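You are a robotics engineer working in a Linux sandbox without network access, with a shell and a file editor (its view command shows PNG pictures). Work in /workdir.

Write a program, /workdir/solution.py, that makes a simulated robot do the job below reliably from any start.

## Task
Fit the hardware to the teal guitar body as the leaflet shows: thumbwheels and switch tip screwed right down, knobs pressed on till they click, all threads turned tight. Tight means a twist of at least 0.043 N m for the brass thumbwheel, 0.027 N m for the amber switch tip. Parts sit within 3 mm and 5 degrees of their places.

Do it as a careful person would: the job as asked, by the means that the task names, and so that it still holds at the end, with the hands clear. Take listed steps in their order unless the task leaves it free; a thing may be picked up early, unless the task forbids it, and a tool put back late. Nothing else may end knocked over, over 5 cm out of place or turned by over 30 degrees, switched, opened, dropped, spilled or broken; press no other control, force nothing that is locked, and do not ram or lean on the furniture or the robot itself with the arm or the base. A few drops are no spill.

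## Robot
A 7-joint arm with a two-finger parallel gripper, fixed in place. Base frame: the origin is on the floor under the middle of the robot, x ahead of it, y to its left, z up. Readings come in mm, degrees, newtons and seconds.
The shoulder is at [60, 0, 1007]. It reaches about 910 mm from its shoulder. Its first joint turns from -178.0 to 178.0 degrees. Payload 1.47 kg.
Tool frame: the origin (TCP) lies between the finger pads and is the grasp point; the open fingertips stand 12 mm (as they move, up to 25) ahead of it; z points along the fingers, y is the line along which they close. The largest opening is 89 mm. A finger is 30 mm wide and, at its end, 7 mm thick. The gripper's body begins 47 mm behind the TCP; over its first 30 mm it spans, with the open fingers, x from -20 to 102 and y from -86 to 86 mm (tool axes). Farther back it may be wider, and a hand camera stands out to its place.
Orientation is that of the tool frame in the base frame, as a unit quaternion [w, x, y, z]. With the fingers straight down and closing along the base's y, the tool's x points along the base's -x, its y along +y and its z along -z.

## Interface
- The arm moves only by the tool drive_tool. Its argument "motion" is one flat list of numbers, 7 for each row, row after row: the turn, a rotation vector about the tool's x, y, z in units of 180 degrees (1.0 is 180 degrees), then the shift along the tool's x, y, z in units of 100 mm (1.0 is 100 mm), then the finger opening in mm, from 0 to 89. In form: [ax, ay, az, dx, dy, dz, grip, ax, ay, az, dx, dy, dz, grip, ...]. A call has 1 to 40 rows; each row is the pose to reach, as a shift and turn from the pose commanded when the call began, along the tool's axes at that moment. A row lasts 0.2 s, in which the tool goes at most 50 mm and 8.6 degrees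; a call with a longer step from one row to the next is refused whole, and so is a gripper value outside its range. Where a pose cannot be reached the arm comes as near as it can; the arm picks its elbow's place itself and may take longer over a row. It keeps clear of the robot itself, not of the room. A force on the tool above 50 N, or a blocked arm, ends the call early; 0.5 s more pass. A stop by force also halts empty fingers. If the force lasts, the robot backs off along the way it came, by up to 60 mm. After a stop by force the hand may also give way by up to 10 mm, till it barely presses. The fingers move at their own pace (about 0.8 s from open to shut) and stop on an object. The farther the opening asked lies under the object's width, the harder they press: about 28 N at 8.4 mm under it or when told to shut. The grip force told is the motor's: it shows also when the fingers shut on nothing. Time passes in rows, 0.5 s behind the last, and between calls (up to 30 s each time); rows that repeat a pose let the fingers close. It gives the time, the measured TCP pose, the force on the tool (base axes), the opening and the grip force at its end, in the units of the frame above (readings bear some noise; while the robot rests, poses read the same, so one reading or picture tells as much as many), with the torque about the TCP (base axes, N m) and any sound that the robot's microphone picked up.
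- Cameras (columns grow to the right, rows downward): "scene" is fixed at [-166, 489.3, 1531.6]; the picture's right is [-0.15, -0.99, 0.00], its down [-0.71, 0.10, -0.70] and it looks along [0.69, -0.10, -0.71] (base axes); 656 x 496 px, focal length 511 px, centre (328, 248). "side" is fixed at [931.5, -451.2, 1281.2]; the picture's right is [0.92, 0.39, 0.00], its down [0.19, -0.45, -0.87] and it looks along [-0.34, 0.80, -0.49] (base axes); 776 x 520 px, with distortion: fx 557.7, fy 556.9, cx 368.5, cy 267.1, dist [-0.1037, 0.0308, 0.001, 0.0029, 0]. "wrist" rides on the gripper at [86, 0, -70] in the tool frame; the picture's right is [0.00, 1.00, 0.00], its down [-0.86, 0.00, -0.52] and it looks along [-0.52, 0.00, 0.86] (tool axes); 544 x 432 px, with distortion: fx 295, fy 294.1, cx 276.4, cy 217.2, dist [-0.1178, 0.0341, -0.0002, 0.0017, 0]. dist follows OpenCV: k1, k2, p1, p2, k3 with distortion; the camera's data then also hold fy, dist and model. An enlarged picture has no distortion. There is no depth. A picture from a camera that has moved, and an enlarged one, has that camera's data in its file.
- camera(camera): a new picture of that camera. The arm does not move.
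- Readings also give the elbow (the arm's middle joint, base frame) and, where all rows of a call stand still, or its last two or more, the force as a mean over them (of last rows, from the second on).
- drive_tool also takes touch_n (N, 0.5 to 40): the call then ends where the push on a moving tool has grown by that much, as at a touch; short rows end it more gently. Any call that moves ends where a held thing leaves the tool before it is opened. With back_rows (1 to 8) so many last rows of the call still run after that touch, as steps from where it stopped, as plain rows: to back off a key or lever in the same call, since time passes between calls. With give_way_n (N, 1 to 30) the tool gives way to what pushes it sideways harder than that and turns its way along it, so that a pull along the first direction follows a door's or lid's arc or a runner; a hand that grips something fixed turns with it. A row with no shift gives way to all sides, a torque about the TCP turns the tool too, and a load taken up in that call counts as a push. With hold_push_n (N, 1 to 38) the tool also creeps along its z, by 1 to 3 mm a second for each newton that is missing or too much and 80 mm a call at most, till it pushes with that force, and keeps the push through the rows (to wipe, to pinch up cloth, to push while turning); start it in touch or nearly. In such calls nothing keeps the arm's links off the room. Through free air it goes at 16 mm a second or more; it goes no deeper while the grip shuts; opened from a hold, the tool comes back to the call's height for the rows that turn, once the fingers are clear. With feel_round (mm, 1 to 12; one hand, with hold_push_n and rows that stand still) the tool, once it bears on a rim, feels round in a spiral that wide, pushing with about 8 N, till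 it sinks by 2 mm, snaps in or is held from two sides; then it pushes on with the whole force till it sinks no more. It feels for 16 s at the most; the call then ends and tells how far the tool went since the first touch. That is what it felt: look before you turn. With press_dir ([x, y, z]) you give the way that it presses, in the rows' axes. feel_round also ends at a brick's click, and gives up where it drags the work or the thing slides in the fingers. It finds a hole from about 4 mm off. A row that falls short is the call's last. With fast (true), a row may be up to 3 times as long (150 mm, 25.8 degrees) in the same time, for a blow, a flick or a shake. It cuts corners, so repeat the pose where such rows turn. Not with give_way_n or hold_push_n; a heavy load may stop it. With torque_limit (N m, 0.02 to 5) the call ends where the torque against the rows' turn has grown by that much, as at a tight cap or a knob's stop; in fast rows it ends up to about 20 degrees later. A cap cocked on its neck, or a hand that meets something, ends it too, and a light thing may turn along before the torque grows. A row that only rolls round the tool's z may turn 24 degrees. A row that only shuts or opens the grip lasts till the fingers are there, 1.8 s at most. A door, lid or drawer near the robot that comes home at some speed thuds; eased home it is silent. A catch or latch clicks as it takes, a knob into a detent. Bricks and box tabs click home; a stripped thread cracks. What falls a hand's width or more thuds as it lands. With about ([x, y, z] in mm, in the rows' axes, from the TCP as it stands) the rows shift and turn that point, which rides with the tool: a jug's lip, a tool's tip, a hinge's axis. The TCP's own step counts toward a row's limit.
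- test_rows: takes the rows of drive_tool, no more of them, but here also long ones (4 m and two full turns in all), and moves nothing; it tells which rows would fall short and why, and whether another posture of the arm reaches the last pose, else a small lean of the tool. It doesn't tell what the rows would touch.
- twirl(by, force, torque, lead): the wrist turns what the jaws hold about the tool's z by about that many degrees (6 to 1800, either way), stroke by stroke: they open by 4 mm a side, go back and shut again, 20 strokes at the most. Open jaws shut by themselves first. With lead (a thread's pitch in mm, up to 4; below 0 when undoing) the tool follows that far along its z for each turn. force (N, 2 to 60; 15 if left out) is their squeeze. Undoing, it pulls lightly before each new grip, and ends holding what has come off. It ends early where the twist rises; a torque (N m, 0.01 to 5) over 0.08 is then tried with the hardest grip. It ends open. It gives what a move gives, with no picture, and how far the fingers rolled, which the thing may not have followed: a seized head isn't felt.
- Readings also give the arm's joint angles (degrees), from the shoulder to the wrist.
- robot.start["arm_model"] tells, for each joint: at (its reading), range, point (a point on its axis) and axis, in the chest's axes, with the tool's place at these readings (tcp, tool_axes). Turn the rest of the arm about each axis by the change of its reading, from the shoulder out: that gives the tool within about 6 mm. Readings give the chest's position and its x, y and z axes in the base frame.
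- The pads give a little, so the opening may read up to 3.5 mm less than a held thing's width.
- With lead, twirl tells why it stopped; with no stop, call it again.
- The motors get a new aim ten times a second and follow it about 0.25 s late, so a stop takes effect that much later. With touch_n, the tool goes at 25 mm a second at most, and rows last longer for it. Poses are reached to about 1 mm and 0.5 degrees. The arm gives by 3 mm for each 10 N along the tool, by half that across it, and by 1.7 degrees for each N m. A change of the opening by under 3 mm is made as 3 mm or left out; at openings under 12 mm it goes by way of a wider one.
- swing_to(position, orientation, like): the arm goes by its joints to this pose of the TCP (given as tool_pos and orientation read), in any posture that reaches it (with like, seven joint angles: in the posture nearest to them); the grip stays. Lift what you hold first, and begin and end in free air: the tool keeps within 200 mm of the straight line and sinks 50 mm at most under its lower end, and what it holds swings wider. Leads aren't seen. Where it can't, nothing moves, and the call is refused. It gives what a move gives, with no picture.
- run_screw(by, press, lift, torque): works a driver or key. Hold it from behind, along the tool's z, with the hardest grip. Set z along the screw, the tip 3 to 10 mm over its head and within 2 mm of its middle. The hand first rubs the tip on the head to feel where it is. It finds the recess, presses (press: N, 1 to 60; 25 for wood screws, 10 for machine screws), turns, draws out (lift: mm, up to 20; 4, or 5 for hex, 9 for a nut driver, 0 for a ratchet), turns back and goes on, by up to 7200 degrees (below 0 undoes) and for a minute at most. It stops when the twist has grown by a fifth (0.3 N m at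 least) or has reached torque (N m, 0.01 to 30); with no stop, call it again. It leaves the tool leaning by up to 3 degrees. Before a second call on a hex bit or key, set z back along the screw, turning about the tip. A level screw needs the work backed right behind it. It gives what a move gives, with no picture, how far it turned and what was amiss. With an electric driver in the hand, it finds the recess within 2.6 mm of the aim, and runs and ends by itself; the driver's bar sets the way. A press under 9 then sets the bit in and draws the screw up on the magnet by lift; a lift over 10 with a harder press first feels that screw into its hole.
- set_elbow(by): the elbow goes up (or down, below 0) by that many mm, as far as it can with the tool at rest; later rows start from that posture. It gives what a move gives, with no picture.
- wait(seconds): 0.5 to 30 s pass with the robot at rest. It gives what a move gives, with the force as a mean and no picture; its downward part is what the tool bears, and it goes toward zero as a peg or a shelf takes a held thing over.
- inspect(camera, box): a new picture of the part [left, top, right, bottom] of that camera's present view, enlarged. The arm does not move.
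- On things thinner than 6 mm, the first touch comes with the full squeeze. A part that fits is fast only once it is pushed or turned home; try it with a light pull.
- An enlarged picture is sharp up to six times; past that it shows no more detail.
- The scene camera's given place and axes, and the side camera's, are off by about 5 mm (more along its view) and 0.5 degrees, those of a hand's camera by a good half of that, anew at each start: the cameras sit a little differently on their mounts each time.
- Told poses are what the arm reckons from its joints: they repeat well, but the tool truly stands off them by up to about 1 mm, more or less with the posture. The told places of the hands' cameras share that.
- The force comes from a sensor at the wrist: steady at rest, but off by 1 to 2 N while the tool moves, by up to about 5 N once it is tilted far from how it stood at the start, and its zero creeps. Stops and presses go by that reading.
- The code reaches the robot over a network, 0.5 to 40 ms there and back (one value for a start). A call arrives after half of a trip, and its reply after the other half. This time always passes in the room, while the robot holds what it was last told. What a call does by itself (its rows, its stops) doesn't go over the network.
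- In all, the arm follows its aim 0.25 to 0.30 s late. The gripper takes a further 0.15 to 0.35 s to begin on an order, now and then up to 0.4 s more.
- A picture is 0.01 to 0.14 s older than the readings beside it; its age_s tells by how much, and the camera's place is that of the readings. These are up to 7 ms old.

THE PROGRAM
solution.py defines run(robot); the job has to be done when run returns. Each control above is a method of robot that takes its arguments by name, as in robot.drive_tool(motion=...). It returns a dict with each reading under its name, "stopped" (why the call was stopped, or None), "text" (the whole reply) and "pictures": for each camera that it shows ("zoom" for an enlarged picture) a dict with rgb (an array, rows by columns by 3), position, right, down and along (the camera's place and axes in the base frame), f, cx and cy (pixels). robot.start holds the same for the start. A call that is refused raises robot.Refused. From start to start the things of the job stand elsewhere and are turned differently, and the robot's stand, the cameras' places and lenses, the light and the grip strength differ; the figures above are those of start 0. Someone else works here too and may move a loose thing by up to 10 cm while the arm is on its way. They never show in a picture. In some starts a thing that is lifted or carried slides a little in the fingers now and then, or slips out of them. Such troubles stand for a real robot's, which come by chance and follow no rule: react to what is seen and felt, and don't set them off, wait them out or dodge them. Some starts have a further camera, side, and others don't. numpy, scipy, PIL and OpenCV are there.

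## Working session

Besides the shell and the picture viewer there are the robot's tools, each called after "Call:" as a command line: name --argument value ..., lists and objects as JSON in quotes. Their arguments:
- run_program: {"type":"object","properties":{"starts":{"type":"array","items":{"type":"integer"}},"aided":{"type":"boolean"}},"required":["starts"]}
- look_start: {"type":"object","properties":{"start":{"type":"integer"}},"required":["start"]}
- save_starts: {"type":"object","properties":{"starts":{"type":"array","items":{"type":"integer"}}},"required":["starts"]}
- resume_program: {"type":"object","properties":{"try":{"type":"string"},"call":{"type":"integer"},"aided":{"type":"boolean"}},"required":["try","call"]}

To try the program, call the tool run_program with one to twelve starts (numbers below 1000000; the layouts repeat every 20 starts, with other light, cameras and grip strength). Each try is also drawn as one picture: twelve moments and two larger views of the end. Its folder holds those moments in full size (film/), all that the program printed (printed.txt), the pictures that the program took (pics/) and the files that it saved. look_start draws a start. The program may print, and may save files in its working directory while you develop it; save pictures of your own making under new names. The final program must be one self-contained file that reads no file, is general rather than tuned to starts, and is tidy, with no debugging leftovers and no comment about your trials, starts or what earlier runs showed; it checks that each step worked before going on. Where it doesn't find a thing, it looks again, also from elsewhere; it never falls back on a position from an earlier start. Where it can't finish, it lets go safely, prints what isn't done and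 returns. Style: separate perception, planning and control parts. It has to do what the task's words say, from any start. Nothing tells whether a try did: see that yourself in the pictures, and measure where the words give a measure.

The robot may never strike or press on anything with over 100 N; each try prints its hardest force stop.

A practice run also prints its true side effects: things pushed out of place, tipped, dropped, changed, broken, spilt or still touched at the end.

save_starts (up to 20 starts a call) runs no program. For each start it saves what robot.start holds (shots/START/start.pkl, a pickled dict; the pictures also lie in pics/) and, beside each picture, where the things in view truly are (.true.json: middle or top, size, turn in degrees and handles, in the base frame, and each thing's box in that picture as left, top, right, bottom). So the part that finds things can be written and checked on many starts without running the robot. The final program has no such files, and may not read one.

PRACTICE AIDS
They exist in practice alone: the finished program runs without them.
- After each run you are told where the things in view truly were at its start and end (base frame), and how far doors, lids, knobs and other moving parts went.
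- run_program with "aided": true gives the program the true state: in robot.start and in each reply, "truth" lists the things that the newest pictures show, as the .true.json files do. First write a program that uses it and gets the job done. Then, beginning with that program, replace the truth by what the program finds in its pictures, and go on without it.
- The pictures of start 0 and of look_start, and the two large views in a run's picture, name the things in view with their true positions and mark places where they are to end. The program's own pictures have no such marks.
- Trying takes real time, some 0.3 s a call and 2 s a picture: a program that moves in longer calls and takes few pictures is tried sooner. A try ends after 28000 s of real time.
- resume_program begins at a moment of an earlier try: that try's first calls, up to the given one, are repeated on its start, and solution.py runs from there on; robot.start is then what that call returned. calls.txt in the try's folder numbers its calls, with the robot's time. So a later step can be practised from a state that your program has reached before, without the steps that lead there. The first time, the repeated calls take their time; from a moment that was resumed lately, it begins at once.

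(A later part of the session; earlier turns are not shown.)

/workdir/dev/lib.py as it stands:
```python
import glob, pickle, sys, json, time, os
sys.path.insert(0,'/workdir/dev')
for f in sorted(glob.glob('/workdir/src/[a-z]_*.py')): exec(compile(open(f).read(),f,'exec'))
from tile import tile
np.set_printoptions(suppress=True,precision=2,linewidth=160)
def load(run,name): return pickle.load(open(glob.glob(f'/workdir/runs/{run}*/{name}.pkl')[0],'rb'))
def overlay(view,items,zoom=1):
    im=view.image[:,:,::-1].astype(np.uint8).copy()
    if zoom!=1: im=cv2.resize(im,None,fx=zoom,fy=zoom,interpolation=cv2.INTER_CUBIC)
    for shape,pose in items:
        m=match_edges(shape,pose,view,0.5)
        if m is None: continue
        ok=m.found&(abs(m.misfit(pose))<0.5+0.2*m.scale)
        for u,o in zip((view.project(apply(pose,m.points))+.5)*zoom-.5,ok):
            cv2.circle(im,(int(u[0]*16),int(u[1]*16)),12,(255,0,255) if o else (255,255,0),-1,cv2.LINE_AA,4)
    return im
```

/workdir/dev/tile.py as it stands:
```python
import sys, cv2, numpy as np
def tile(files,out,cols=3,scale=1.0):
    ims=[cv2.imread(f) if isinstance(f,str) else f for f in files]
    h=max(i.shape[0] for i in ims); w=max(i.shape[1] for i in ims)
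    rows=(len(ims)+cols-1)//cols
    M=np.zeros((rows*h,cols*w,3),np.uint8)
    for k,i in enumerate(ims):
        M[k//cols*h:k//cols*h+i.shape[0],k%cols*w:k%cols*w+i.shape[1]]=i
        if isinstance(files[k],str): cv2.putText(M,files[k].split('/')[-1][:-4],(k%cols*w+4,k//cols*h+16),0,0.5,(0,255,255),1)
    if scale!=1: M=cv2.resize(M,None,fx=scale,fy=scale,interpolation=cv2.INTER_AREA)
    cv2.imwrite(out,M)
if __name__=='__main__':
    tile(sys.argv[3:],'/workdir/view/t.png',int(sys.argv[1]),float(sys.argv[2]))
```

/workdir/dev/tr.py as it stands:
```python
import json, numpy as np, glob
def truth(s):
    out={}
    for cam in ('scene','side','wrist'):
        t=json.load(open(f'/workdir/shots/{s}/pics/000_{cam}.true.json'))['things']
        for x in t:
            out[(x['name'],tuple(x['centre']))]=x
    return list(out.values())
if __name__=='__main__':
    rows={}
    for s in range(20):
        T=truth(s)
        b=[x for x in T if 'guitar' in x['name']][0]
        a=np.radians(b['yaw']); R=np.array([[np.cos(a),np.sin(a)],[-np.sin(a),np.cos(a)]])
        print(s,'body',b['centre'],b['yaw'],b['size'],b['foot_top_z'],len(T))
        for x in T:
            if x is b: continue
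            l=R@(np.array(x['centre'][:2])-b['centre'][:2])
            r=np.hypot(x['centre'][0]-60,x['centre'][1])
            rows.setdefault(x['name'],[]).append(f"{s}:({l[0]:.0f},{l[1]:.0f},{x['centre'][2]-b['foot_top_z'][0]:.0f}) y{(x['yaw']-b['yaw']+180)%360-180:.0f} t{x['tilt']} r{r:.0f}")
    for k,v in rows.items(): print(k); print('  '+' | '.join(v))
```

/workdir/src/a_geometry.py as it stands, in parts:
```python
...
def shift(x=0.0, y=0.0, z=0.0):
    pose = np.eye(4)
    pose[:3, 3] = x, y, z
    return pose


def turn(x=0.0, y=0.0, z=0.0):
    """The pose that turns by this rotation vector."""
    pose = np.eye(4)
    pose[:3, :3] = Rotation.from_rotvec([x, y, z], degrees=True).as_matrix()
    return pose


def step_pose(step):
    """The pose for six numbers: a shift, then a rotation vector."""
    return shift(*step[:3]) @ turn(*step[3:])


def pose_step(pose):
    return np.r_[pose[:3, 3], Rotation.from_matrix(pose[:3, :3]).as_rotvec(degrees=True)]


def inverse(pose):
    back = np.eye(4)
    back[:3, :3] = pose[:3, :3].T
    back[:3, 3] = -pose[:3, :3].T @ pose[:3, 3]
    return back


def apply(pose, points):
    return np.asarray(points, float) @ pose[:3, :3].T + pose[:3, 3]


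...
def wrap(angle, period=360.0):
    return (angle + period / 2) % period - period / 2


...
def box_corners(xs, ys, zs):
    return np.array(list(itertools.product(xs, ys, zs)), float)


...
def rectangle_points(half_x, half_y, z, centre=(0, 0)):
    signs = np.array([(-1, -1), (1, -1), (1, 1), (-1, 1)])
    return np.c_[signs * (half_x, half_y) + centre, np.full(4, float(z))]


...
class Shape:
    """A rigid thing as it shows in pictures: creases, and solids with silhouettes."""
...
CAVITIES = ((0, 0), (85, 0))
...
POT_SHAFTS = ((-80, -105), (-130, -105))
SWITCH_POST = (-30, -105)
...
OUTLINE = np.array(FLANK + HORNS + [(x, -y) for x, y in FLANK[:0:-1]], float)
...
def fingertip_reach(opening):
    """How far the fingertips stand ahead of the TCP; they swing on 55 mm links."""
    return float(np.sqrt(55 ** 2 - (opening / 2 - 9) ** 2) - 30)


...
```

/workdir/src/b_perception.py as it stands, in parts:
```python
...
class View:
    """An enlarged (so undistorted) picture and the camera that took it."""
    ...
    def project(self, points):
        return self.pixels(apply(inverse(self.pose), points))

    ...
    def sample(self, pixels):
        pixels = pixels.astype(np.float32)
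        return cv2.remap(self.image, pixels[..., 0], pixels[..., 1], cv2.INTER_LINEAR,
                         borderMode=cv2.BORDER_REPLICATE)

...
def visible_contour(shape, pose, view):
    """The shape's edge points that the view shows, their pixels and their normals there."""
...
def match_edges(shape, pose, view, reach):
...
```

Call:
resume_program --try "009_start4" --call 167

```text
start 4: the program ran to its end; ended at 230 s after 29 calls; force stops 0; side effects: none; picture: runs/012_start4/film.png
truly, at the start (base frame, mm): teal guitar body middle [421.0, -123.0, 773.0], turned -88.0 degrees; black bridge pickup middle [490.0, -410.0, 761.0], turned -90.0 degrees; cream pickup ring middle [370.0, -410.0, 752.0], turned -90.0 degrees; gold neck pickup middle [536.0, -487.0, 761.0], turned 63.0 degrees; cream pickup ring middle [311.0, -531.0, 750.0], turned -47.0 degrees; six-saddle bridge middle [478.0, 219.0, 755.0], turned 3.0 degrees; black tailpiece middle [524.0, 222.0, 754.0], turned 3.0 degrees; white control plate middle [332.0, 212.0, 757.0], turned -87.0 degrees; brass thumbwheel middle [432.0, 257.0, 757.0], turned -87.0 degrees; black dome knob middle [383.0, 269.0, 757.0], turned -87.0 degrees; brass thumbwheel middle [436.0, 177.0, 757.0], turned -87.0 degrees; black dome knob middle [386.0, 215.0, 757.0], turned -87.0 degrees; amber switch tip middle [389.0, 160.0, 757.0], turned -87.0 degrees; guitar hardware leaflet middle [794.0, -158.0, 873.0], turned -84.0 degrees; pickup board middle [430.0, -450.0, 744.0], turned -90.0 degrees
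truly, at the end (base frame, mm): teal guitar body middle [421.0, -123.0, 773.0], turned -88.0 degrees; black bridge pickup middle [420.0, -110.0, 783.0], turned -88.0 degrees; cream pickup ring middle [420.0, -110.0, 786.0], turned -88.0 degrees; gold neck pickup middle [536.0, -487.0, 761.0], turned 63.0 degrees; cream pickup ring middle [310.0, -531.0, 750.0], turned -47.0 degrees; six-saddle bridge middle [478.0, 219.0, 755.0], turned 3.0 degrees; black tailpiece middle [418.0, -7.0, 791.0], turned -88.0 degrees; white control plate middle [333.0, 212.0, 757.0], turned -87.0 degrees; brass thumbwheel middle [432.0, 257.0, 757.0], turned -87.0 degrees; black dome knob middle [383.0, 270.0, 757.0], turned -87.0 degrees; brass thumbwheel middle [436.0, 177.0, 757.0], turned -87.0 degrees; black dome knob middle [313.0, -32.0, 795.0], turned -85.0 degrees; amber switch tip middle [389.0, 160.0, 757.0], turned -87.0 degrees; hardware board middle [422.0, 216.0, 750.0], turned -87.0 degrees; pickup board middle [430.0, -450.0, 744.0], turned -90.0 degrees
.08,0.01] w0.0/22.0 q[-10,-30,4,170,3,40,-12]  
   [10] drive 3r g0.0 t212.9 p[313.0,-32.4,829.3] F[-3.9,1.9,12.7] T[0.09,0.08,0.01] w0.0/22.1 q[-10,-30,4,170,3,40,-12]  
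   [11] drive 3r g0.0 t214.0 p[313.4,-32.3,829.1] F[-4.5,-0.4,15.0] T[0.05,0.1,0.01] w0.0/22.6 q[-10,-30,4,170,3,40,-11]  
   [12] drive 3r g0.0 t215.2 p[313.2,-32.2,828.4] F[-5.4,-0.2,16.0] T[0.05,0.13,0.02] w0.0/21.7 q[-10,-30,4,170,3,40,-11] ['heard: snap'] 
   [13] drive 3r g0.0 t216.3 p[313.3,-32.3,828.4] F[-6.2,2.4,18.0] T[0.09,0.16,0.03] w0.0/22.6 q[-10,-30,4,170,3,40,-12]  
   [14] drive 3r g0.0 t217.4 p[313.3,-32.3,828.4] F[-7.6,2.5,20.8] T[0.13,0.19,0.02] w0.0/22.2 q[-10,-30,4,170,3,40,-12]  
   [15] drive 3r g0.0 t218.6 p[313.4,-32.4,828.4] F[-8.9,2.7,23.5] T[0.13,0.23,0.03] w0.0/22.0 q[-10,-30,4,170,3,40,-12]  
   [16] drive 3r g0.0 t219.8 p[313.5,-32.4,828.4] F[-10.2,2.9,26.0] T[0.13,0.24,0.03] w0.0/22.3 q[-10,-30,4,170,3,40,-12]  
   [17] drive 3r g0.0 t220.9 p[313.5,-32.3,828.4] F[-10.5,0.3,28.0] T[0.05,0.25,0.04] w0.0/22.0 q[-10,-30,4,170,3,40,-11]  
   [18] drive 3r g0.0 t222.1 p[313.6,-32.3,828.4] F[-11.7,0.4,30.6] T[0.06,0.3,0.05] w0.0/22.2 q[-10,-30,4,170,3,40,-11]  
   [19] drive 3r g0.0 t223.2 p[313.7,-32.3,828.3] F[-13.1,0.6,33.4] T[0.06,0.32,0.04] w0.0/22.0 q[-10,-30,4,170,3,40,-11]  
   [20] drive 3r g0.0 t224.3 p[313.7,-32.6,828.4] F[-14.2,0.7,36.0] T[0.05,0.37,0.03] w0.0/21.4 q[-10,-30,4,170,3,40,-11]  
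   [21] drive 3r g0.0 t225.5 p[313.7,-32.6,828.4] F[-15.5,0.9,38.8] T[0.07,0.41,0.03] w0.0/22.4 q[-10,-30,4,170,3,40,-11]  
   [22] drive 3r g0.0 t226.6 p[313.8,-32.6,828.4] F[-16.7,1.0,41.2] T[0.07,0.44,0.02] w0.0/22.0 q[-10,-30,4,170,3,40,-11]  
   [23] drive 2r g0.0 t227.6 p[313.8,-32.6,828.4] F[-14.4,0.6,36.3] T[0.08,0.38,0.04] w0.0/21.8 q[-10,-30,4,170,3,40,-11]  
   [24] drive 8r g0.0 touch_n=2 t228.7 p[313.5,-32.6,828.8] F[-1.2,-0.3,2.1] T[0.03,0.04,-0.01] w0.0/22.1 q[-10,-30,4,170,3,40,-11] ["stopped in row 3: the force on the tool changed by as much as was asked; the commanded pose now lies on the row's line, as far along as the tool got"] stopped in row 3: the force on the tool changed by as much as was asked; the commanded pose now lies on the row's line, as far along as the tool got
   [25] wait seconds=0.5 t229.7 p[313.1,-32.2,828.8] F[1.1,-0.9,2.5] T[0.03,-0.05,0.0] w0.0/22.2 q[-10,-30,4,170,3,40,-11]  
sank 1.2000000000000455
   [27] drive 1r g0.0 t230.4 p[312.4,-31.9,858.2] F[-0.1,-0.4,0.0] T[0.06,-0.02,0.01] w0.0/23.0 q[-10,-36,4,168,3,48,-11]
```

```bash
cd /workdir; cat runs/012_start4/printed.txt | sed 's/; the commanded.*//; s/ q\[[^]]*\]//' | cut -c1-190
```

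```text
   [1] drive 3r g0.0 t201.6 p[313.3,-32.8,847.8] F[0.0,-0.6,-0.2] T[0.09,-0.02,0.0] w0.0/22.1  
   [2] drive 2r g0.0 t202.5 p[312.4,-32.4,836.5] F[-0.1,-0.5,-0.1] T[0.07,-0.04,0.01] w0.0/22.4  
   [3] drive 11r g0.0 touch_n=2 t204.9 p[312.8,-32.3,830.0] F[-0.1,-0.4,0.5] T[0.06,-0.02,0.02] w0.0/22.6 ["stopped in row 10: the force on the tool changed by as much as was asked
   [4] wait seconds=0.5 t206.0 p[312.9,-32.3,830.0] F[-0.1,-0.4,0.2] T[0.05,-0.02,0.01] w0.0/22.8  
   [5] drive 3r g0.0 t207.1 p[313.0,-32.3,829.9] F[-0.2,-0.4,2.4] T[0.05,0.0,0.01] w0.0/21.9  
   [6] drive 3r g0.0 t208.2 p[313.1,-32.3,829.7] F[-1.8,-0.3,5.2] T[0.07,0.03,0.01] w0.0/21.3  
   [7] drive 3r g0.0 t209.4 p[313.2,-32.3,829.6] F[-3.2,0.0,7.9] T[0.06,0.05,0.01] w0.0/22.1  
   [8] drive 3r g0.0 t210.6 p[313.2,-32.3,829.5] F[-4.4,0.2,10.7] T[0.04,0.09,0.01] w0.0/21.9  
   [9] drive 3r g0.0 t211.7 p[313.0,-32.4,829.3] F[-3.9,1.9,12.6] T[0.09,0.08,0.01] w0.0/22.0  
   [10] drive 3r g0.0 t212.9 p[313.0,-32.4,829.3] F[-3.9,1.9,12.7] T[0.09,0.08,0.01] w0.0/22.1  
   [11] drive 3r g0.0 t214.0 p[313.4,-32.3,829.1] F[-4.5,-0.4,15.0] T[0.05,0.1,0.01] w0.0/22.6  
   [12] drive 3r g0.0 t215.2 p[313.2,-32.2,828.4] F[-5.4,-0.2,16.0] T[0.05,0.13,0.02] w0.0/21.7 ['heard: snap'] 
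   [13] drive 3r g0.0 t216.3 p[313.3,-32.3,828.4] F[-6.2,2.4,18.0] T[0.09,0.16,0.03] w0.0/22.6  
   [14] drive 3r g0.0 t217.4 p[313.3,-32.3,828.4] F[-7.6,2.5,20.8] T[0.13,0.19,0.02] w0.0/22.2  
   [15] drive 3r g0.0 t218.6 p[313.4,-32.4,828.4] F[-8.9,2.7,23.5] T[0.13,0.23,0.03] w0.0/22.0  
   [16] drive 3r g0.0 t219.8 p[313.5,-32.4,828.4] F[-10.2,2.9,26.0] T[0.13,0.24,0.03] w0.0/22.3  
   [17] drive 3r g0.0 t220.9 p[313.5,-32.3,828.4] F[-10.5,0.3,28.0] T[0.05,0.25,0.04] w0.0/22.0  
   [18] drive 3r g0.0 t222.1 p[313.6,-32.3,828.4] F[-11.7,0.4,30.6] T[0.06,0.3,0.05] w0.0/22.2  
   [19] drive 3r g0.0 t223.2 p[313.7,-32.3,828.3] F[-13.1,0.6,33.4] T[0.06,0.32,0.04] w0.0/22.0  
   [20] drive 3r g0.0 t224.3 p[313.7,-32.6,828.4] F[-14.2,0.7,36.0] T[0.05,0.37,0.03] w0.0/21.4  
   [21] drive 3r g0.0 t225.5 p[313.7,-32.6,828.4] F[-15.5,0.9,38.8] T[0.07,0.41,0.03] w0.0/22.4  
   [22] drive 3r g0.0 t226.6 p[313.8,-32.6,828.4] F[-16.7,1.0,41.2] T[0.07,0.44,0.02] w0.0/22.0  
   [23] drive 2r g0.0 t227.6 p[313.8,-32.6,828.4] F[-14.4,0.6,36.3] T[0.08,0.38,0.04] w0.0/21.8  
   [24] drive 8r g0.0 touch_n=2 t228.7 p[313.5,-32.6,828.8] F[-1.2,-0.3,2.1] T[0.03,0.04,-0.01] w0.0/22.1 ["stopped in row 3: the force on the tool changed by as much as was asked
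   [25] wait seconds=0.5 t229.7 p[313.1,-32.2,828.8] F[1.1,-0.9,2.5] T[0.03,-0.05,0.0] w0.0/22.2  
sank 1.2000000000000455
   [27] drive 1r g0.0 t230.4 p[312.4,-31.9,858.2] F[-0.1,-0.4,0.0] T[0.06,-0.02,0.01] w0.0/23.0  
```

```bash
cd /workdir; cat > dev/t4.py <<'E'
from lib import *
F=load('008','fingers'); G,err,T,yaw=load('008','state'); print(pose_step(err))
ims=[]
for im,f,c,told,pose,o in F:
    g=(255*(im[:,:,::-1]/255.)**0.55).astype(np.uint8)
    v=View(dict(rgb=im,f=f,cx=c[0]+.5,cy=c[1]+.5,right=told[:3,0],down=told[:3,1],along=told[:3,2],position=told[:3,3]),err)
    tip=fingertip_reach(o)
    for s in(-1,1):
        for p in box_corners((-15,15),(s*o/2,s*(o/2+7)),(tip,tip-30)):
            u=v.project(apply(pose,p)); cv2.circle(g,(int(u[0]),int(u[1])),2,(0,0,255),-1)
    ims.append(g); print(o,f,im.shape)
tile(ims,'/workdir/view/t.png',4,0.9)
E
cd dev; python3 t4.py
```

```text
[ 2.91  0.3  -3.42  0.15 -0.36  0.48]
88.9 729.6 (435, 544, 3)
88.9 745.7 (435, 544, 3)
60.1 754.6 (435, 544, 3)
60.1 760.6 (435, 544, 3)
40.0 765.9 (435, 544, 3)
40.0 768.5 (435, 544, 3)
20.2 774.8 (435, 544, 3)
20.2 776.1 (435, 544, 3)
```

View /workdir/view/t.png

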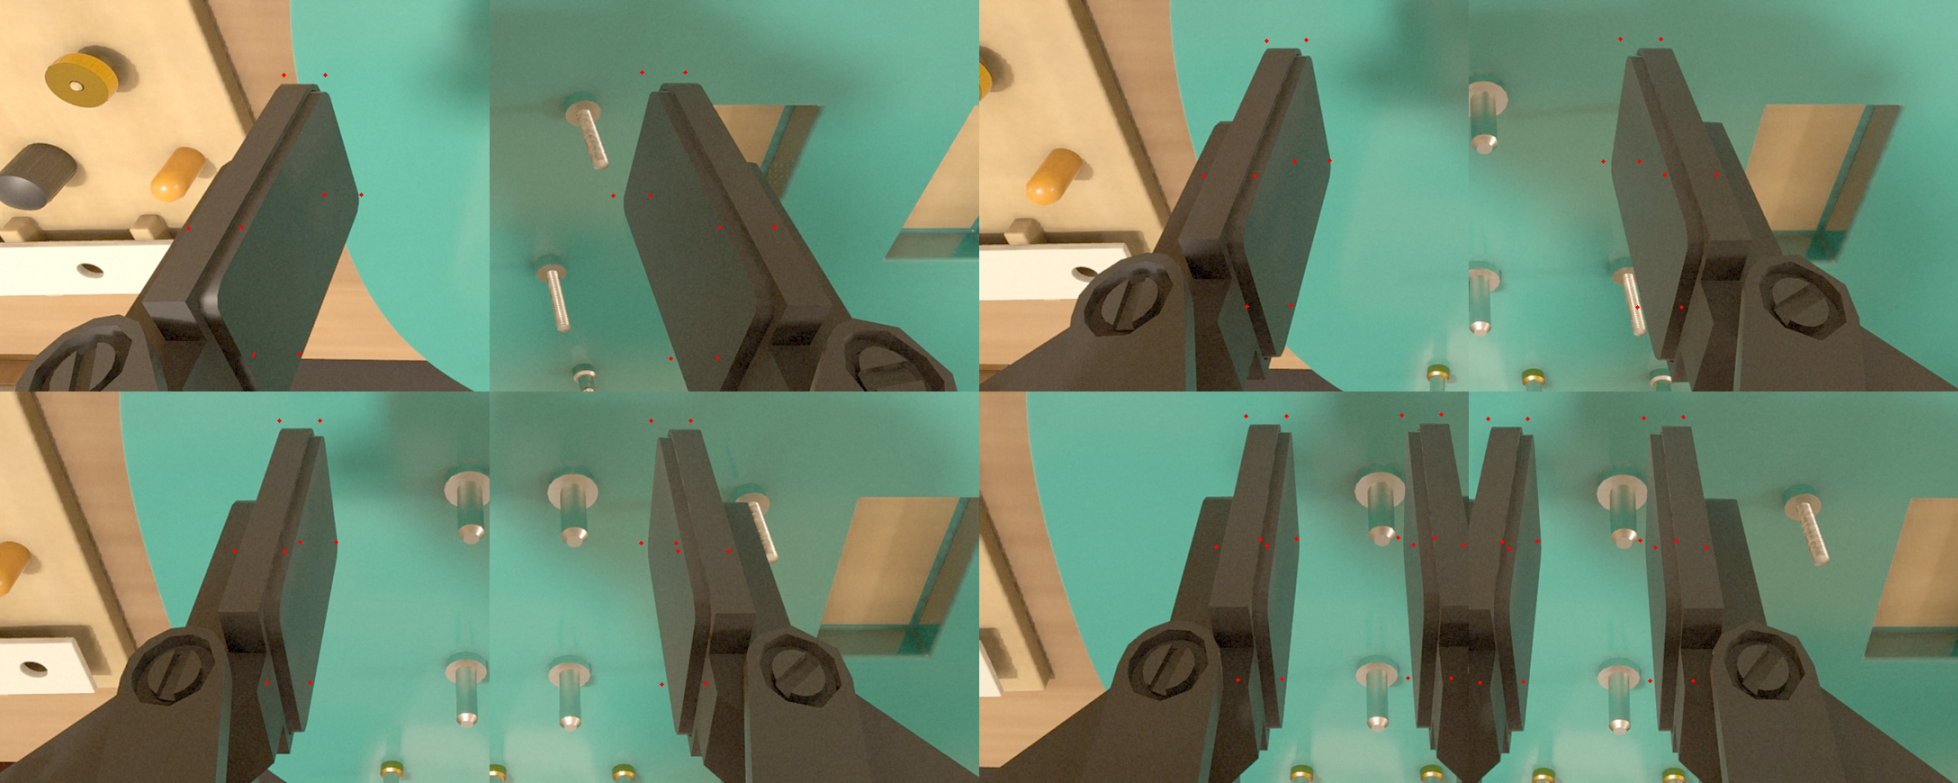

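```bash
cd /workdir; cat > dev/t5.py <<'E'
from lib import *
from scipy.optimize import least_squares
F=load('008','fingers')
def slab(hx,y0,y1,z0,z1,r):
    a=np.radians(np.arange(0,91,30)); pts=[]
    for sx in(-1,1):
        for y in(y0,y1):
            pts+= [(sx*(hx-r+r*np.cos(t)),y,z1-r+r*np.sin(t)) for t in a]+[(sx*hx,y,z0)]
    return np.array(pts)
def model(o,p):
    hx,r,t,phx,pin,pr,pt,do,dz=p; tip=fingertip_reach(o)+dz; h=o/2+do; R=[]
    for s in(-1,1): R+=[slab(hx,s*(h+pt),s*(h+t),tip-38,tip,r),slab(phx,s*h,s*(h+pt),tip-38,tip-pin,pr)]
    return Shape([],R,spacing=0.7)
def mk(k,e):
    im,f,c,told,pose,o=F[k]
    return View(dict(rgb=im,f=f,cx=c[0]+.5,cy=c[1]+.5,right=told[:3,0],down=told[:3,1],along=told[:3,2],position=told[:3,3]),step_pose(e))
e=np.array([2.5,-.4,-2.8,.08,-.23,.43]); p=np.array([15,3,7,14,.8,3,2,0,0.])
e0=e.copy(); p0=p.copy()
from scipy.spatial import cKDTree
for reach in (1.5,1,.6,.4,.3):
    tg=[]
    for k in range(8):
        v=mk(k,e); pose,o=F[k][4:]; sh=model(o,p)
        m=match_edges(sh,pose,v,reach)
        # keep the true silhouette only, near the tip
        w=apply(pose,m.points); u=v.project(w); eye=apply(inverse(pose),v.pose[:3,3])
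        keep=m.found&(m.points[:,2]>fingertip_reach(o)-30)
        a=v.sample((m.targets+4*m.normals)[None])[0].sum(1); b=v.sample((m.targets-4*m.normals)[None])[0].sum(1)
        keep&=np.maximum(a,b)>1.8*np.minimum(a,b)
        tg.append(m.targets[keep])
    def res(x):
        out=[]
        for k in range(8):
            v=V[k]; v.pose=v.told@step_pose(x[:6]); pose,o=F[k][4:]
            pts,pix,nor=visible_contour(model(o,x[6:]),pose,v)
            d,i=cKDTree(pix).query(tg[k]); out.append(((tg[k]-pix[i])*nor[i]).sum(1)*np.sign(nor[i]@[1,.37]))
        return np.r_[np.concatenate(out),(x[3:6]-e0[3:])/.05*3,(x[6:]-p0)/[.3,1,.5,1,1,1,1,.3,.01]*3]
    V=[mk(k,e) for k in range(8)]
    r=least_squares(res,np.r_[e,p],loss='soft_l1',diff_step=None,x_scale=1,jac=lambda x:np.array([(res(x+d)-res(x-d))/.1 for d in np.eye(15)*.05]).T,max_nfev=4)
    e,p=r.x[:6],r.x[6:]; print(e,p,np.median(abs(r.fun)),len(r.fun))
ims=[]
for k in range(8):
    v=mk(k,e); v2=mk(k,e); v2.image=255*(v.image/255)**.55
    im=v2.image[:,:,::-1].astype(np.uint8).copy(); pts,pix,_=visible_contour(model(F[k][5],p),F[k][4],v)
    for u in pix: cv2.circle(im,(int(u[0]*16),int(u[1]*16)),10,(0,0,255),-1,cv2.LINE_AA,4)
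    ims.append(im)
tile(ims,'/workdir/view/t.png',4,0.9)
E
cd dev; time python3 t5.py
```

```text
[ 2.5  -0.4  -2.8   0.08 -0.23  0.43] [15.   3.   7.  14.   0.8  3.   2.   0.   0. ] 4.126814529278313 1047
[ 2.5  -0.4  -2.8   0.08 -0.23  0.43] [15.   3.   7.  14.   0.8  3.   2.   0.   0. ] 3.844975352270408 953
[ 2.34 -0.29 -2.81 -0.06 -0.47  0.48] [15.06  2.98  6.96 14.01  0.76  2.99  2.03  0.01  0.  ] 1.214744105388041 529
[ 2.25 -0.29 -2.57  0.06 -0.49  0.28] [15.3   2.89  7.21 14.4   1.09  2.99  2.16 -0.09 -0.02] 0.39351227626112983 892
[ 2.2  -0.23 -2.36  0.11 -0.45  0.31] [15.41  2.91  7.13 14.54  1.26  2.94  2.14 -0.07  0.12] 0.27234760163646543 981
real	0m7.689s
user	0m8.250s
sys	0m0.184s
```

View /workdir/view/t.png

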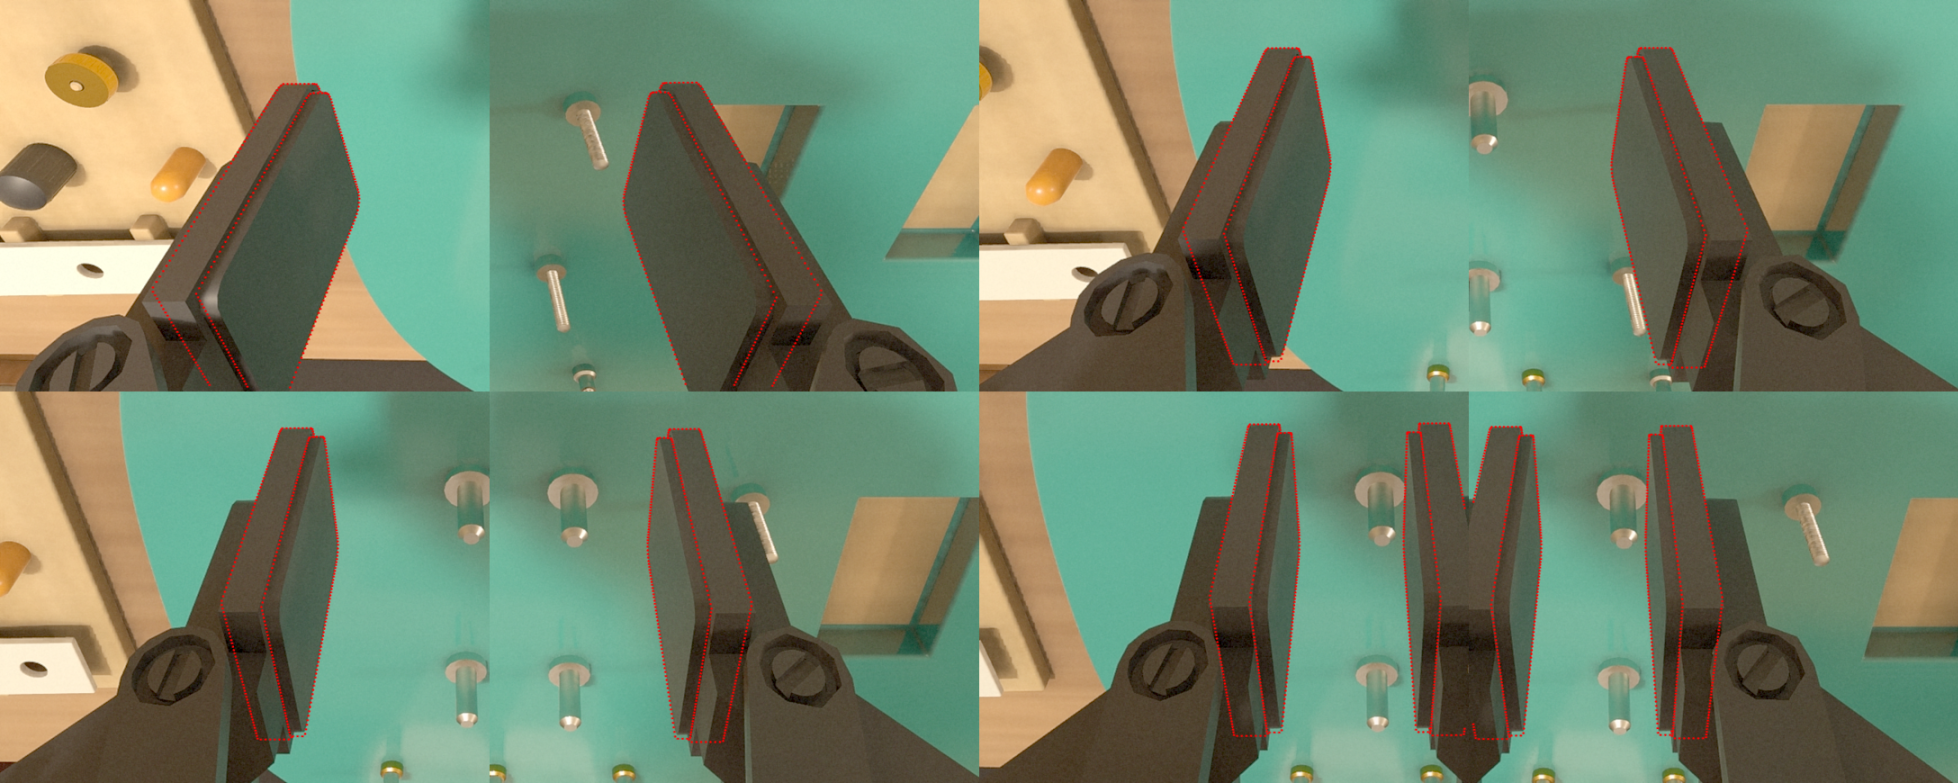

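```bash
cd /workdir; cat > dev/t6.py <<'E'
from lib import *
from tr import truth
class Plan:
    """A square grid on a level plane, onto which pictures are laid."""
    def __init__(self, centre, half, cell):
        self.cell=cell; self.count=2*int(half/cell)+1
        self.corner=np.array(centre,float)-(self.count//2*cell,self.count//2*cell,0)
        steps=np.arange(self.count)*cell
        self.points=self.corner+np.dstack([*np.meshgrid(steps,steps),np.zeros((self.count,)*2)])
def tealness(rgb):
    r,g,b=np.moveaxis(rgb,-1,0)
    return np.clip(((np.minimum(g,1.35*b)-r)/(g+r+20)-0.02)/0.08,0,1)
def rough(views,top=782):
    plan=Plan((400,0,top),800,5)
    ev=np.zeros((plan.count,)*2,np.float32)
    for v in views:
        px=v.project(plan.points); inside=((px>0)&(px<v.size-1)).all(-1)
        ev=np.maximum(ev,inside*tealness(v.sample(px)))
    best=[]
    for yaw in range(0,360,4):
        t=np.zeros((111,111),np.uint8); R=turn(z=yaw)
        poly=lambda p:[np.round((apply(R,p)[:,:2]/5+55)*16).astype(np.int32)]
        cv2.fillPoly(t,poly(np.c_[OUTLINE,0*OUTLINE[:,0]]),1,shift=4)
        band=cv2.dilate(t,np.ones((13,13),np.uint8))
        for c in CAVITIES: cv2.fillPoly(t,poly(rectangle_points(20,36,0,c)),0,shift=4)
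        k=t.astype(np.float32)-0.5*(band-t)
        r=cv2.filter2D(ev.astype(np.float32),-1,k,borderType=cv2.BORDER_CONSTANT)/t.sum()
        i=np.unravel_index(r.argmax(),r.shape); best.append((r[i],yaw,plan.points[i]))
    return max(best,key=lambda b:b[0]),ev,best
ims=[]
for s in range(20):
    st=pickle.load(open(f'/workdir/shots/{s}/start.pkl','rb')); b=[x for x in truth(s) if 'guitar body' in x['name']][0]
    G=shift(*b['centre'][:2],782)@turn(z=b['yaw'])@shift(x=-13.5)
    t=time.time(); (sc,yaw,p),ev,best=rough([View(st['pictures']['scene'])])
    other=max(x[0] for x in best if abs(wrap(x[1]-yaw))>40)
    print(s,list(st['pictures']),round(sc,2),round(other,2),round(wrap(yaw-b['yaw'])),p-G[:3,3],round(time.time()-t,1),st['tool_pos'],st['chest position'],'ctl r',[round(np.hypot(*(apply(G,(*q,0))[:2]-(60,0)))) for q in (SWITCH_POST,)+POT_SHAFTS])
    ims.append(cv2.cvtColor((ev*255).astype(np.uint8),cv2.COLOR_GRAY2BGR))
tile(ims,'/workdir/view/t.png',5,1)
E
cd dev; python3 t6.py
```

```text
0 ['scene', 'wrist', 'side'] 0.89 0.67 -2 [-0.62 -5.71  0.  ] 0.4 [450.4, 104.7, 1013.2] [-0.1, 0.0, 1007.0] ctl r [470, 471, 477]
1 ['scene', 'wrist', 'side'] 0.88 0.68 0 [-12.53  18.51   0.  ] 0.4 [388.2, 5.7, 1102.2] [-0.0, -0.1, 1007.3] ctl r [268, 276, 292]
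2 ['scene', 'wrist', 'side'] 0.66 0.59 -2 [17.03  1.97  0.  ] 0.4 [-90.7, 427.2, 1097.3] [0.1, -0.1, 1007.0] ctl r [385, 400, 421]
3 ['scene', 'wrist', 'side'] 0.45 0.4 -3 [-13.45  17.45   0.  ] 0.4 [455.4, 82.9, 1010.0] [0.0, -0.1, 1006.9] ctl r [339, 338, 344]
4 ['scene', 'wrist', 'side'] 0.8 0.65 0 [ 4.47 19.51  0.  ] 0.4 [471.6, -166.4, 1078.3] [-0.0, 0.0, 1006.9] ctl r [268, 255, 252]
5 ['scene', 'wrist', 'side'] 0.81 0.66 1 [-3.45  7.45  0.  ] 0.4 [479.9, 56.5, 1062.9] [-0.3, 0.0, 1006.9] ctl r [348, 339, 338]
6 ['scene', 'wrist', 'side'] 0.92 0.69 0 [6.71 6.62 0.  ] 0.4 [465.3, 81.4, 1040.6] [-0.1, 0.1, 1007.0] ctl r [435, 427, 424]
7 ['scene', 'wrist', 'side'] 0.85 0.65 1 [-3.45  6.45  0.  ] 0.4 [13.1, 358.4, 1020.5] [-0.0, 0.1, 1006.9] ctl r [389, 388, 394]
8 ['scene', 'wrist', 'side'] 0.55 0.47 1 [-18.45   4.45   0.  ] 0.4 [306.8, 294.7, 1018.8] [-0.1, -0.2, 1007.0] ctl r [333, 324, 322]
9 ['scene', 'wrist', 'side'] 0.83 0.66 1 [-12.45   1.45   0.  ] 0.4 [405.3, 29.5, 1070.2] [-0.0, 0.1, 1007.0] ctl r [338, 344, 357]
10 ['scene', 'wrist', 'side'] 0.85 0.71 1 [ 7.55 12.45  0.  ] 0.4 [30.9, 435.6, 1071.1] [-0.0, -0.1, 1007.1] ctl r [337, 343, 356]
11 ['scene', 'wrist', 'side'] 0.92 0.7 1 [ 1.19 -9.86  0.  ] 0.4 [406.5, 222.3, 1059.2] [-0.0, -0.2, 1007.1] ctl r [433, 433, 439]
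12 ['scene', 'wrist', 'side'] 0.43 0.4 1 [-3.71 -2.48  0.  ] 0.4 [391.2, 196.3, 1049.9] [-0.0, -0.2, 1007.1] ctl r [280, 301, 329]
13 ['scene', 'wrist', 'side'] 0.9 0.7 -1 [-9.24  2.5   0.  ] 0.4 [419.5, 76.6, 1047.6] [0.1, 0.0, 1007.1] ctl r [253, 266, 288]
14 ['scene', 'wrist', 'side'] 0.71 0.55 0 [-6.29 -6.38  0.  ] 0.4 [73.4, 370.8, 1001.3] [0.1, -0.1, 1007.1] ctl r [370, 363, 363]
15 ['scene', 'wrist', 'side'] 0.84 0.69 1 [-12.45  -1.55   0.  ] 0.4 [176.3, 459.3, 1046.3] [-0.0, 0.0, 1007.2] ctl r [442, 454, 471]
16 ['scene', 'wrist', 'side'] 0.92 0.7 1 [-0.76 -7.5   0.  ] 0.4 [457.8, 9.2, 1044.2] [0.0, -0.1, 1006.8] ctl r [329, 352, 380]
17 ['scene', 'wrist', 'side'] 0.56 0.47 -2 [-38.62  17.29   0.  ] 0.4 [54.1, 510.9, 1082.6] [0.1, -0.1, 1006.8] ctl r [319, 319, 326]
18 ['scene', 'wrist', 'side'] 0.67 0.61 1 [-3.45 11.45  0.  ] 0.4 [124.5, 380.5, 1025.6] [0.0, 0.1, 1007.1] ctl r [388, 393, 405]
19 ['scene', 'wrist', 'side'] 0.9 0.69 -2 [ 4.38 -6.71  0.  ] 0.4 [-22.1, 527.1, 1037.9] [-0.0, -0.1, 1007.1] ctl r [319, 327, 342]
```

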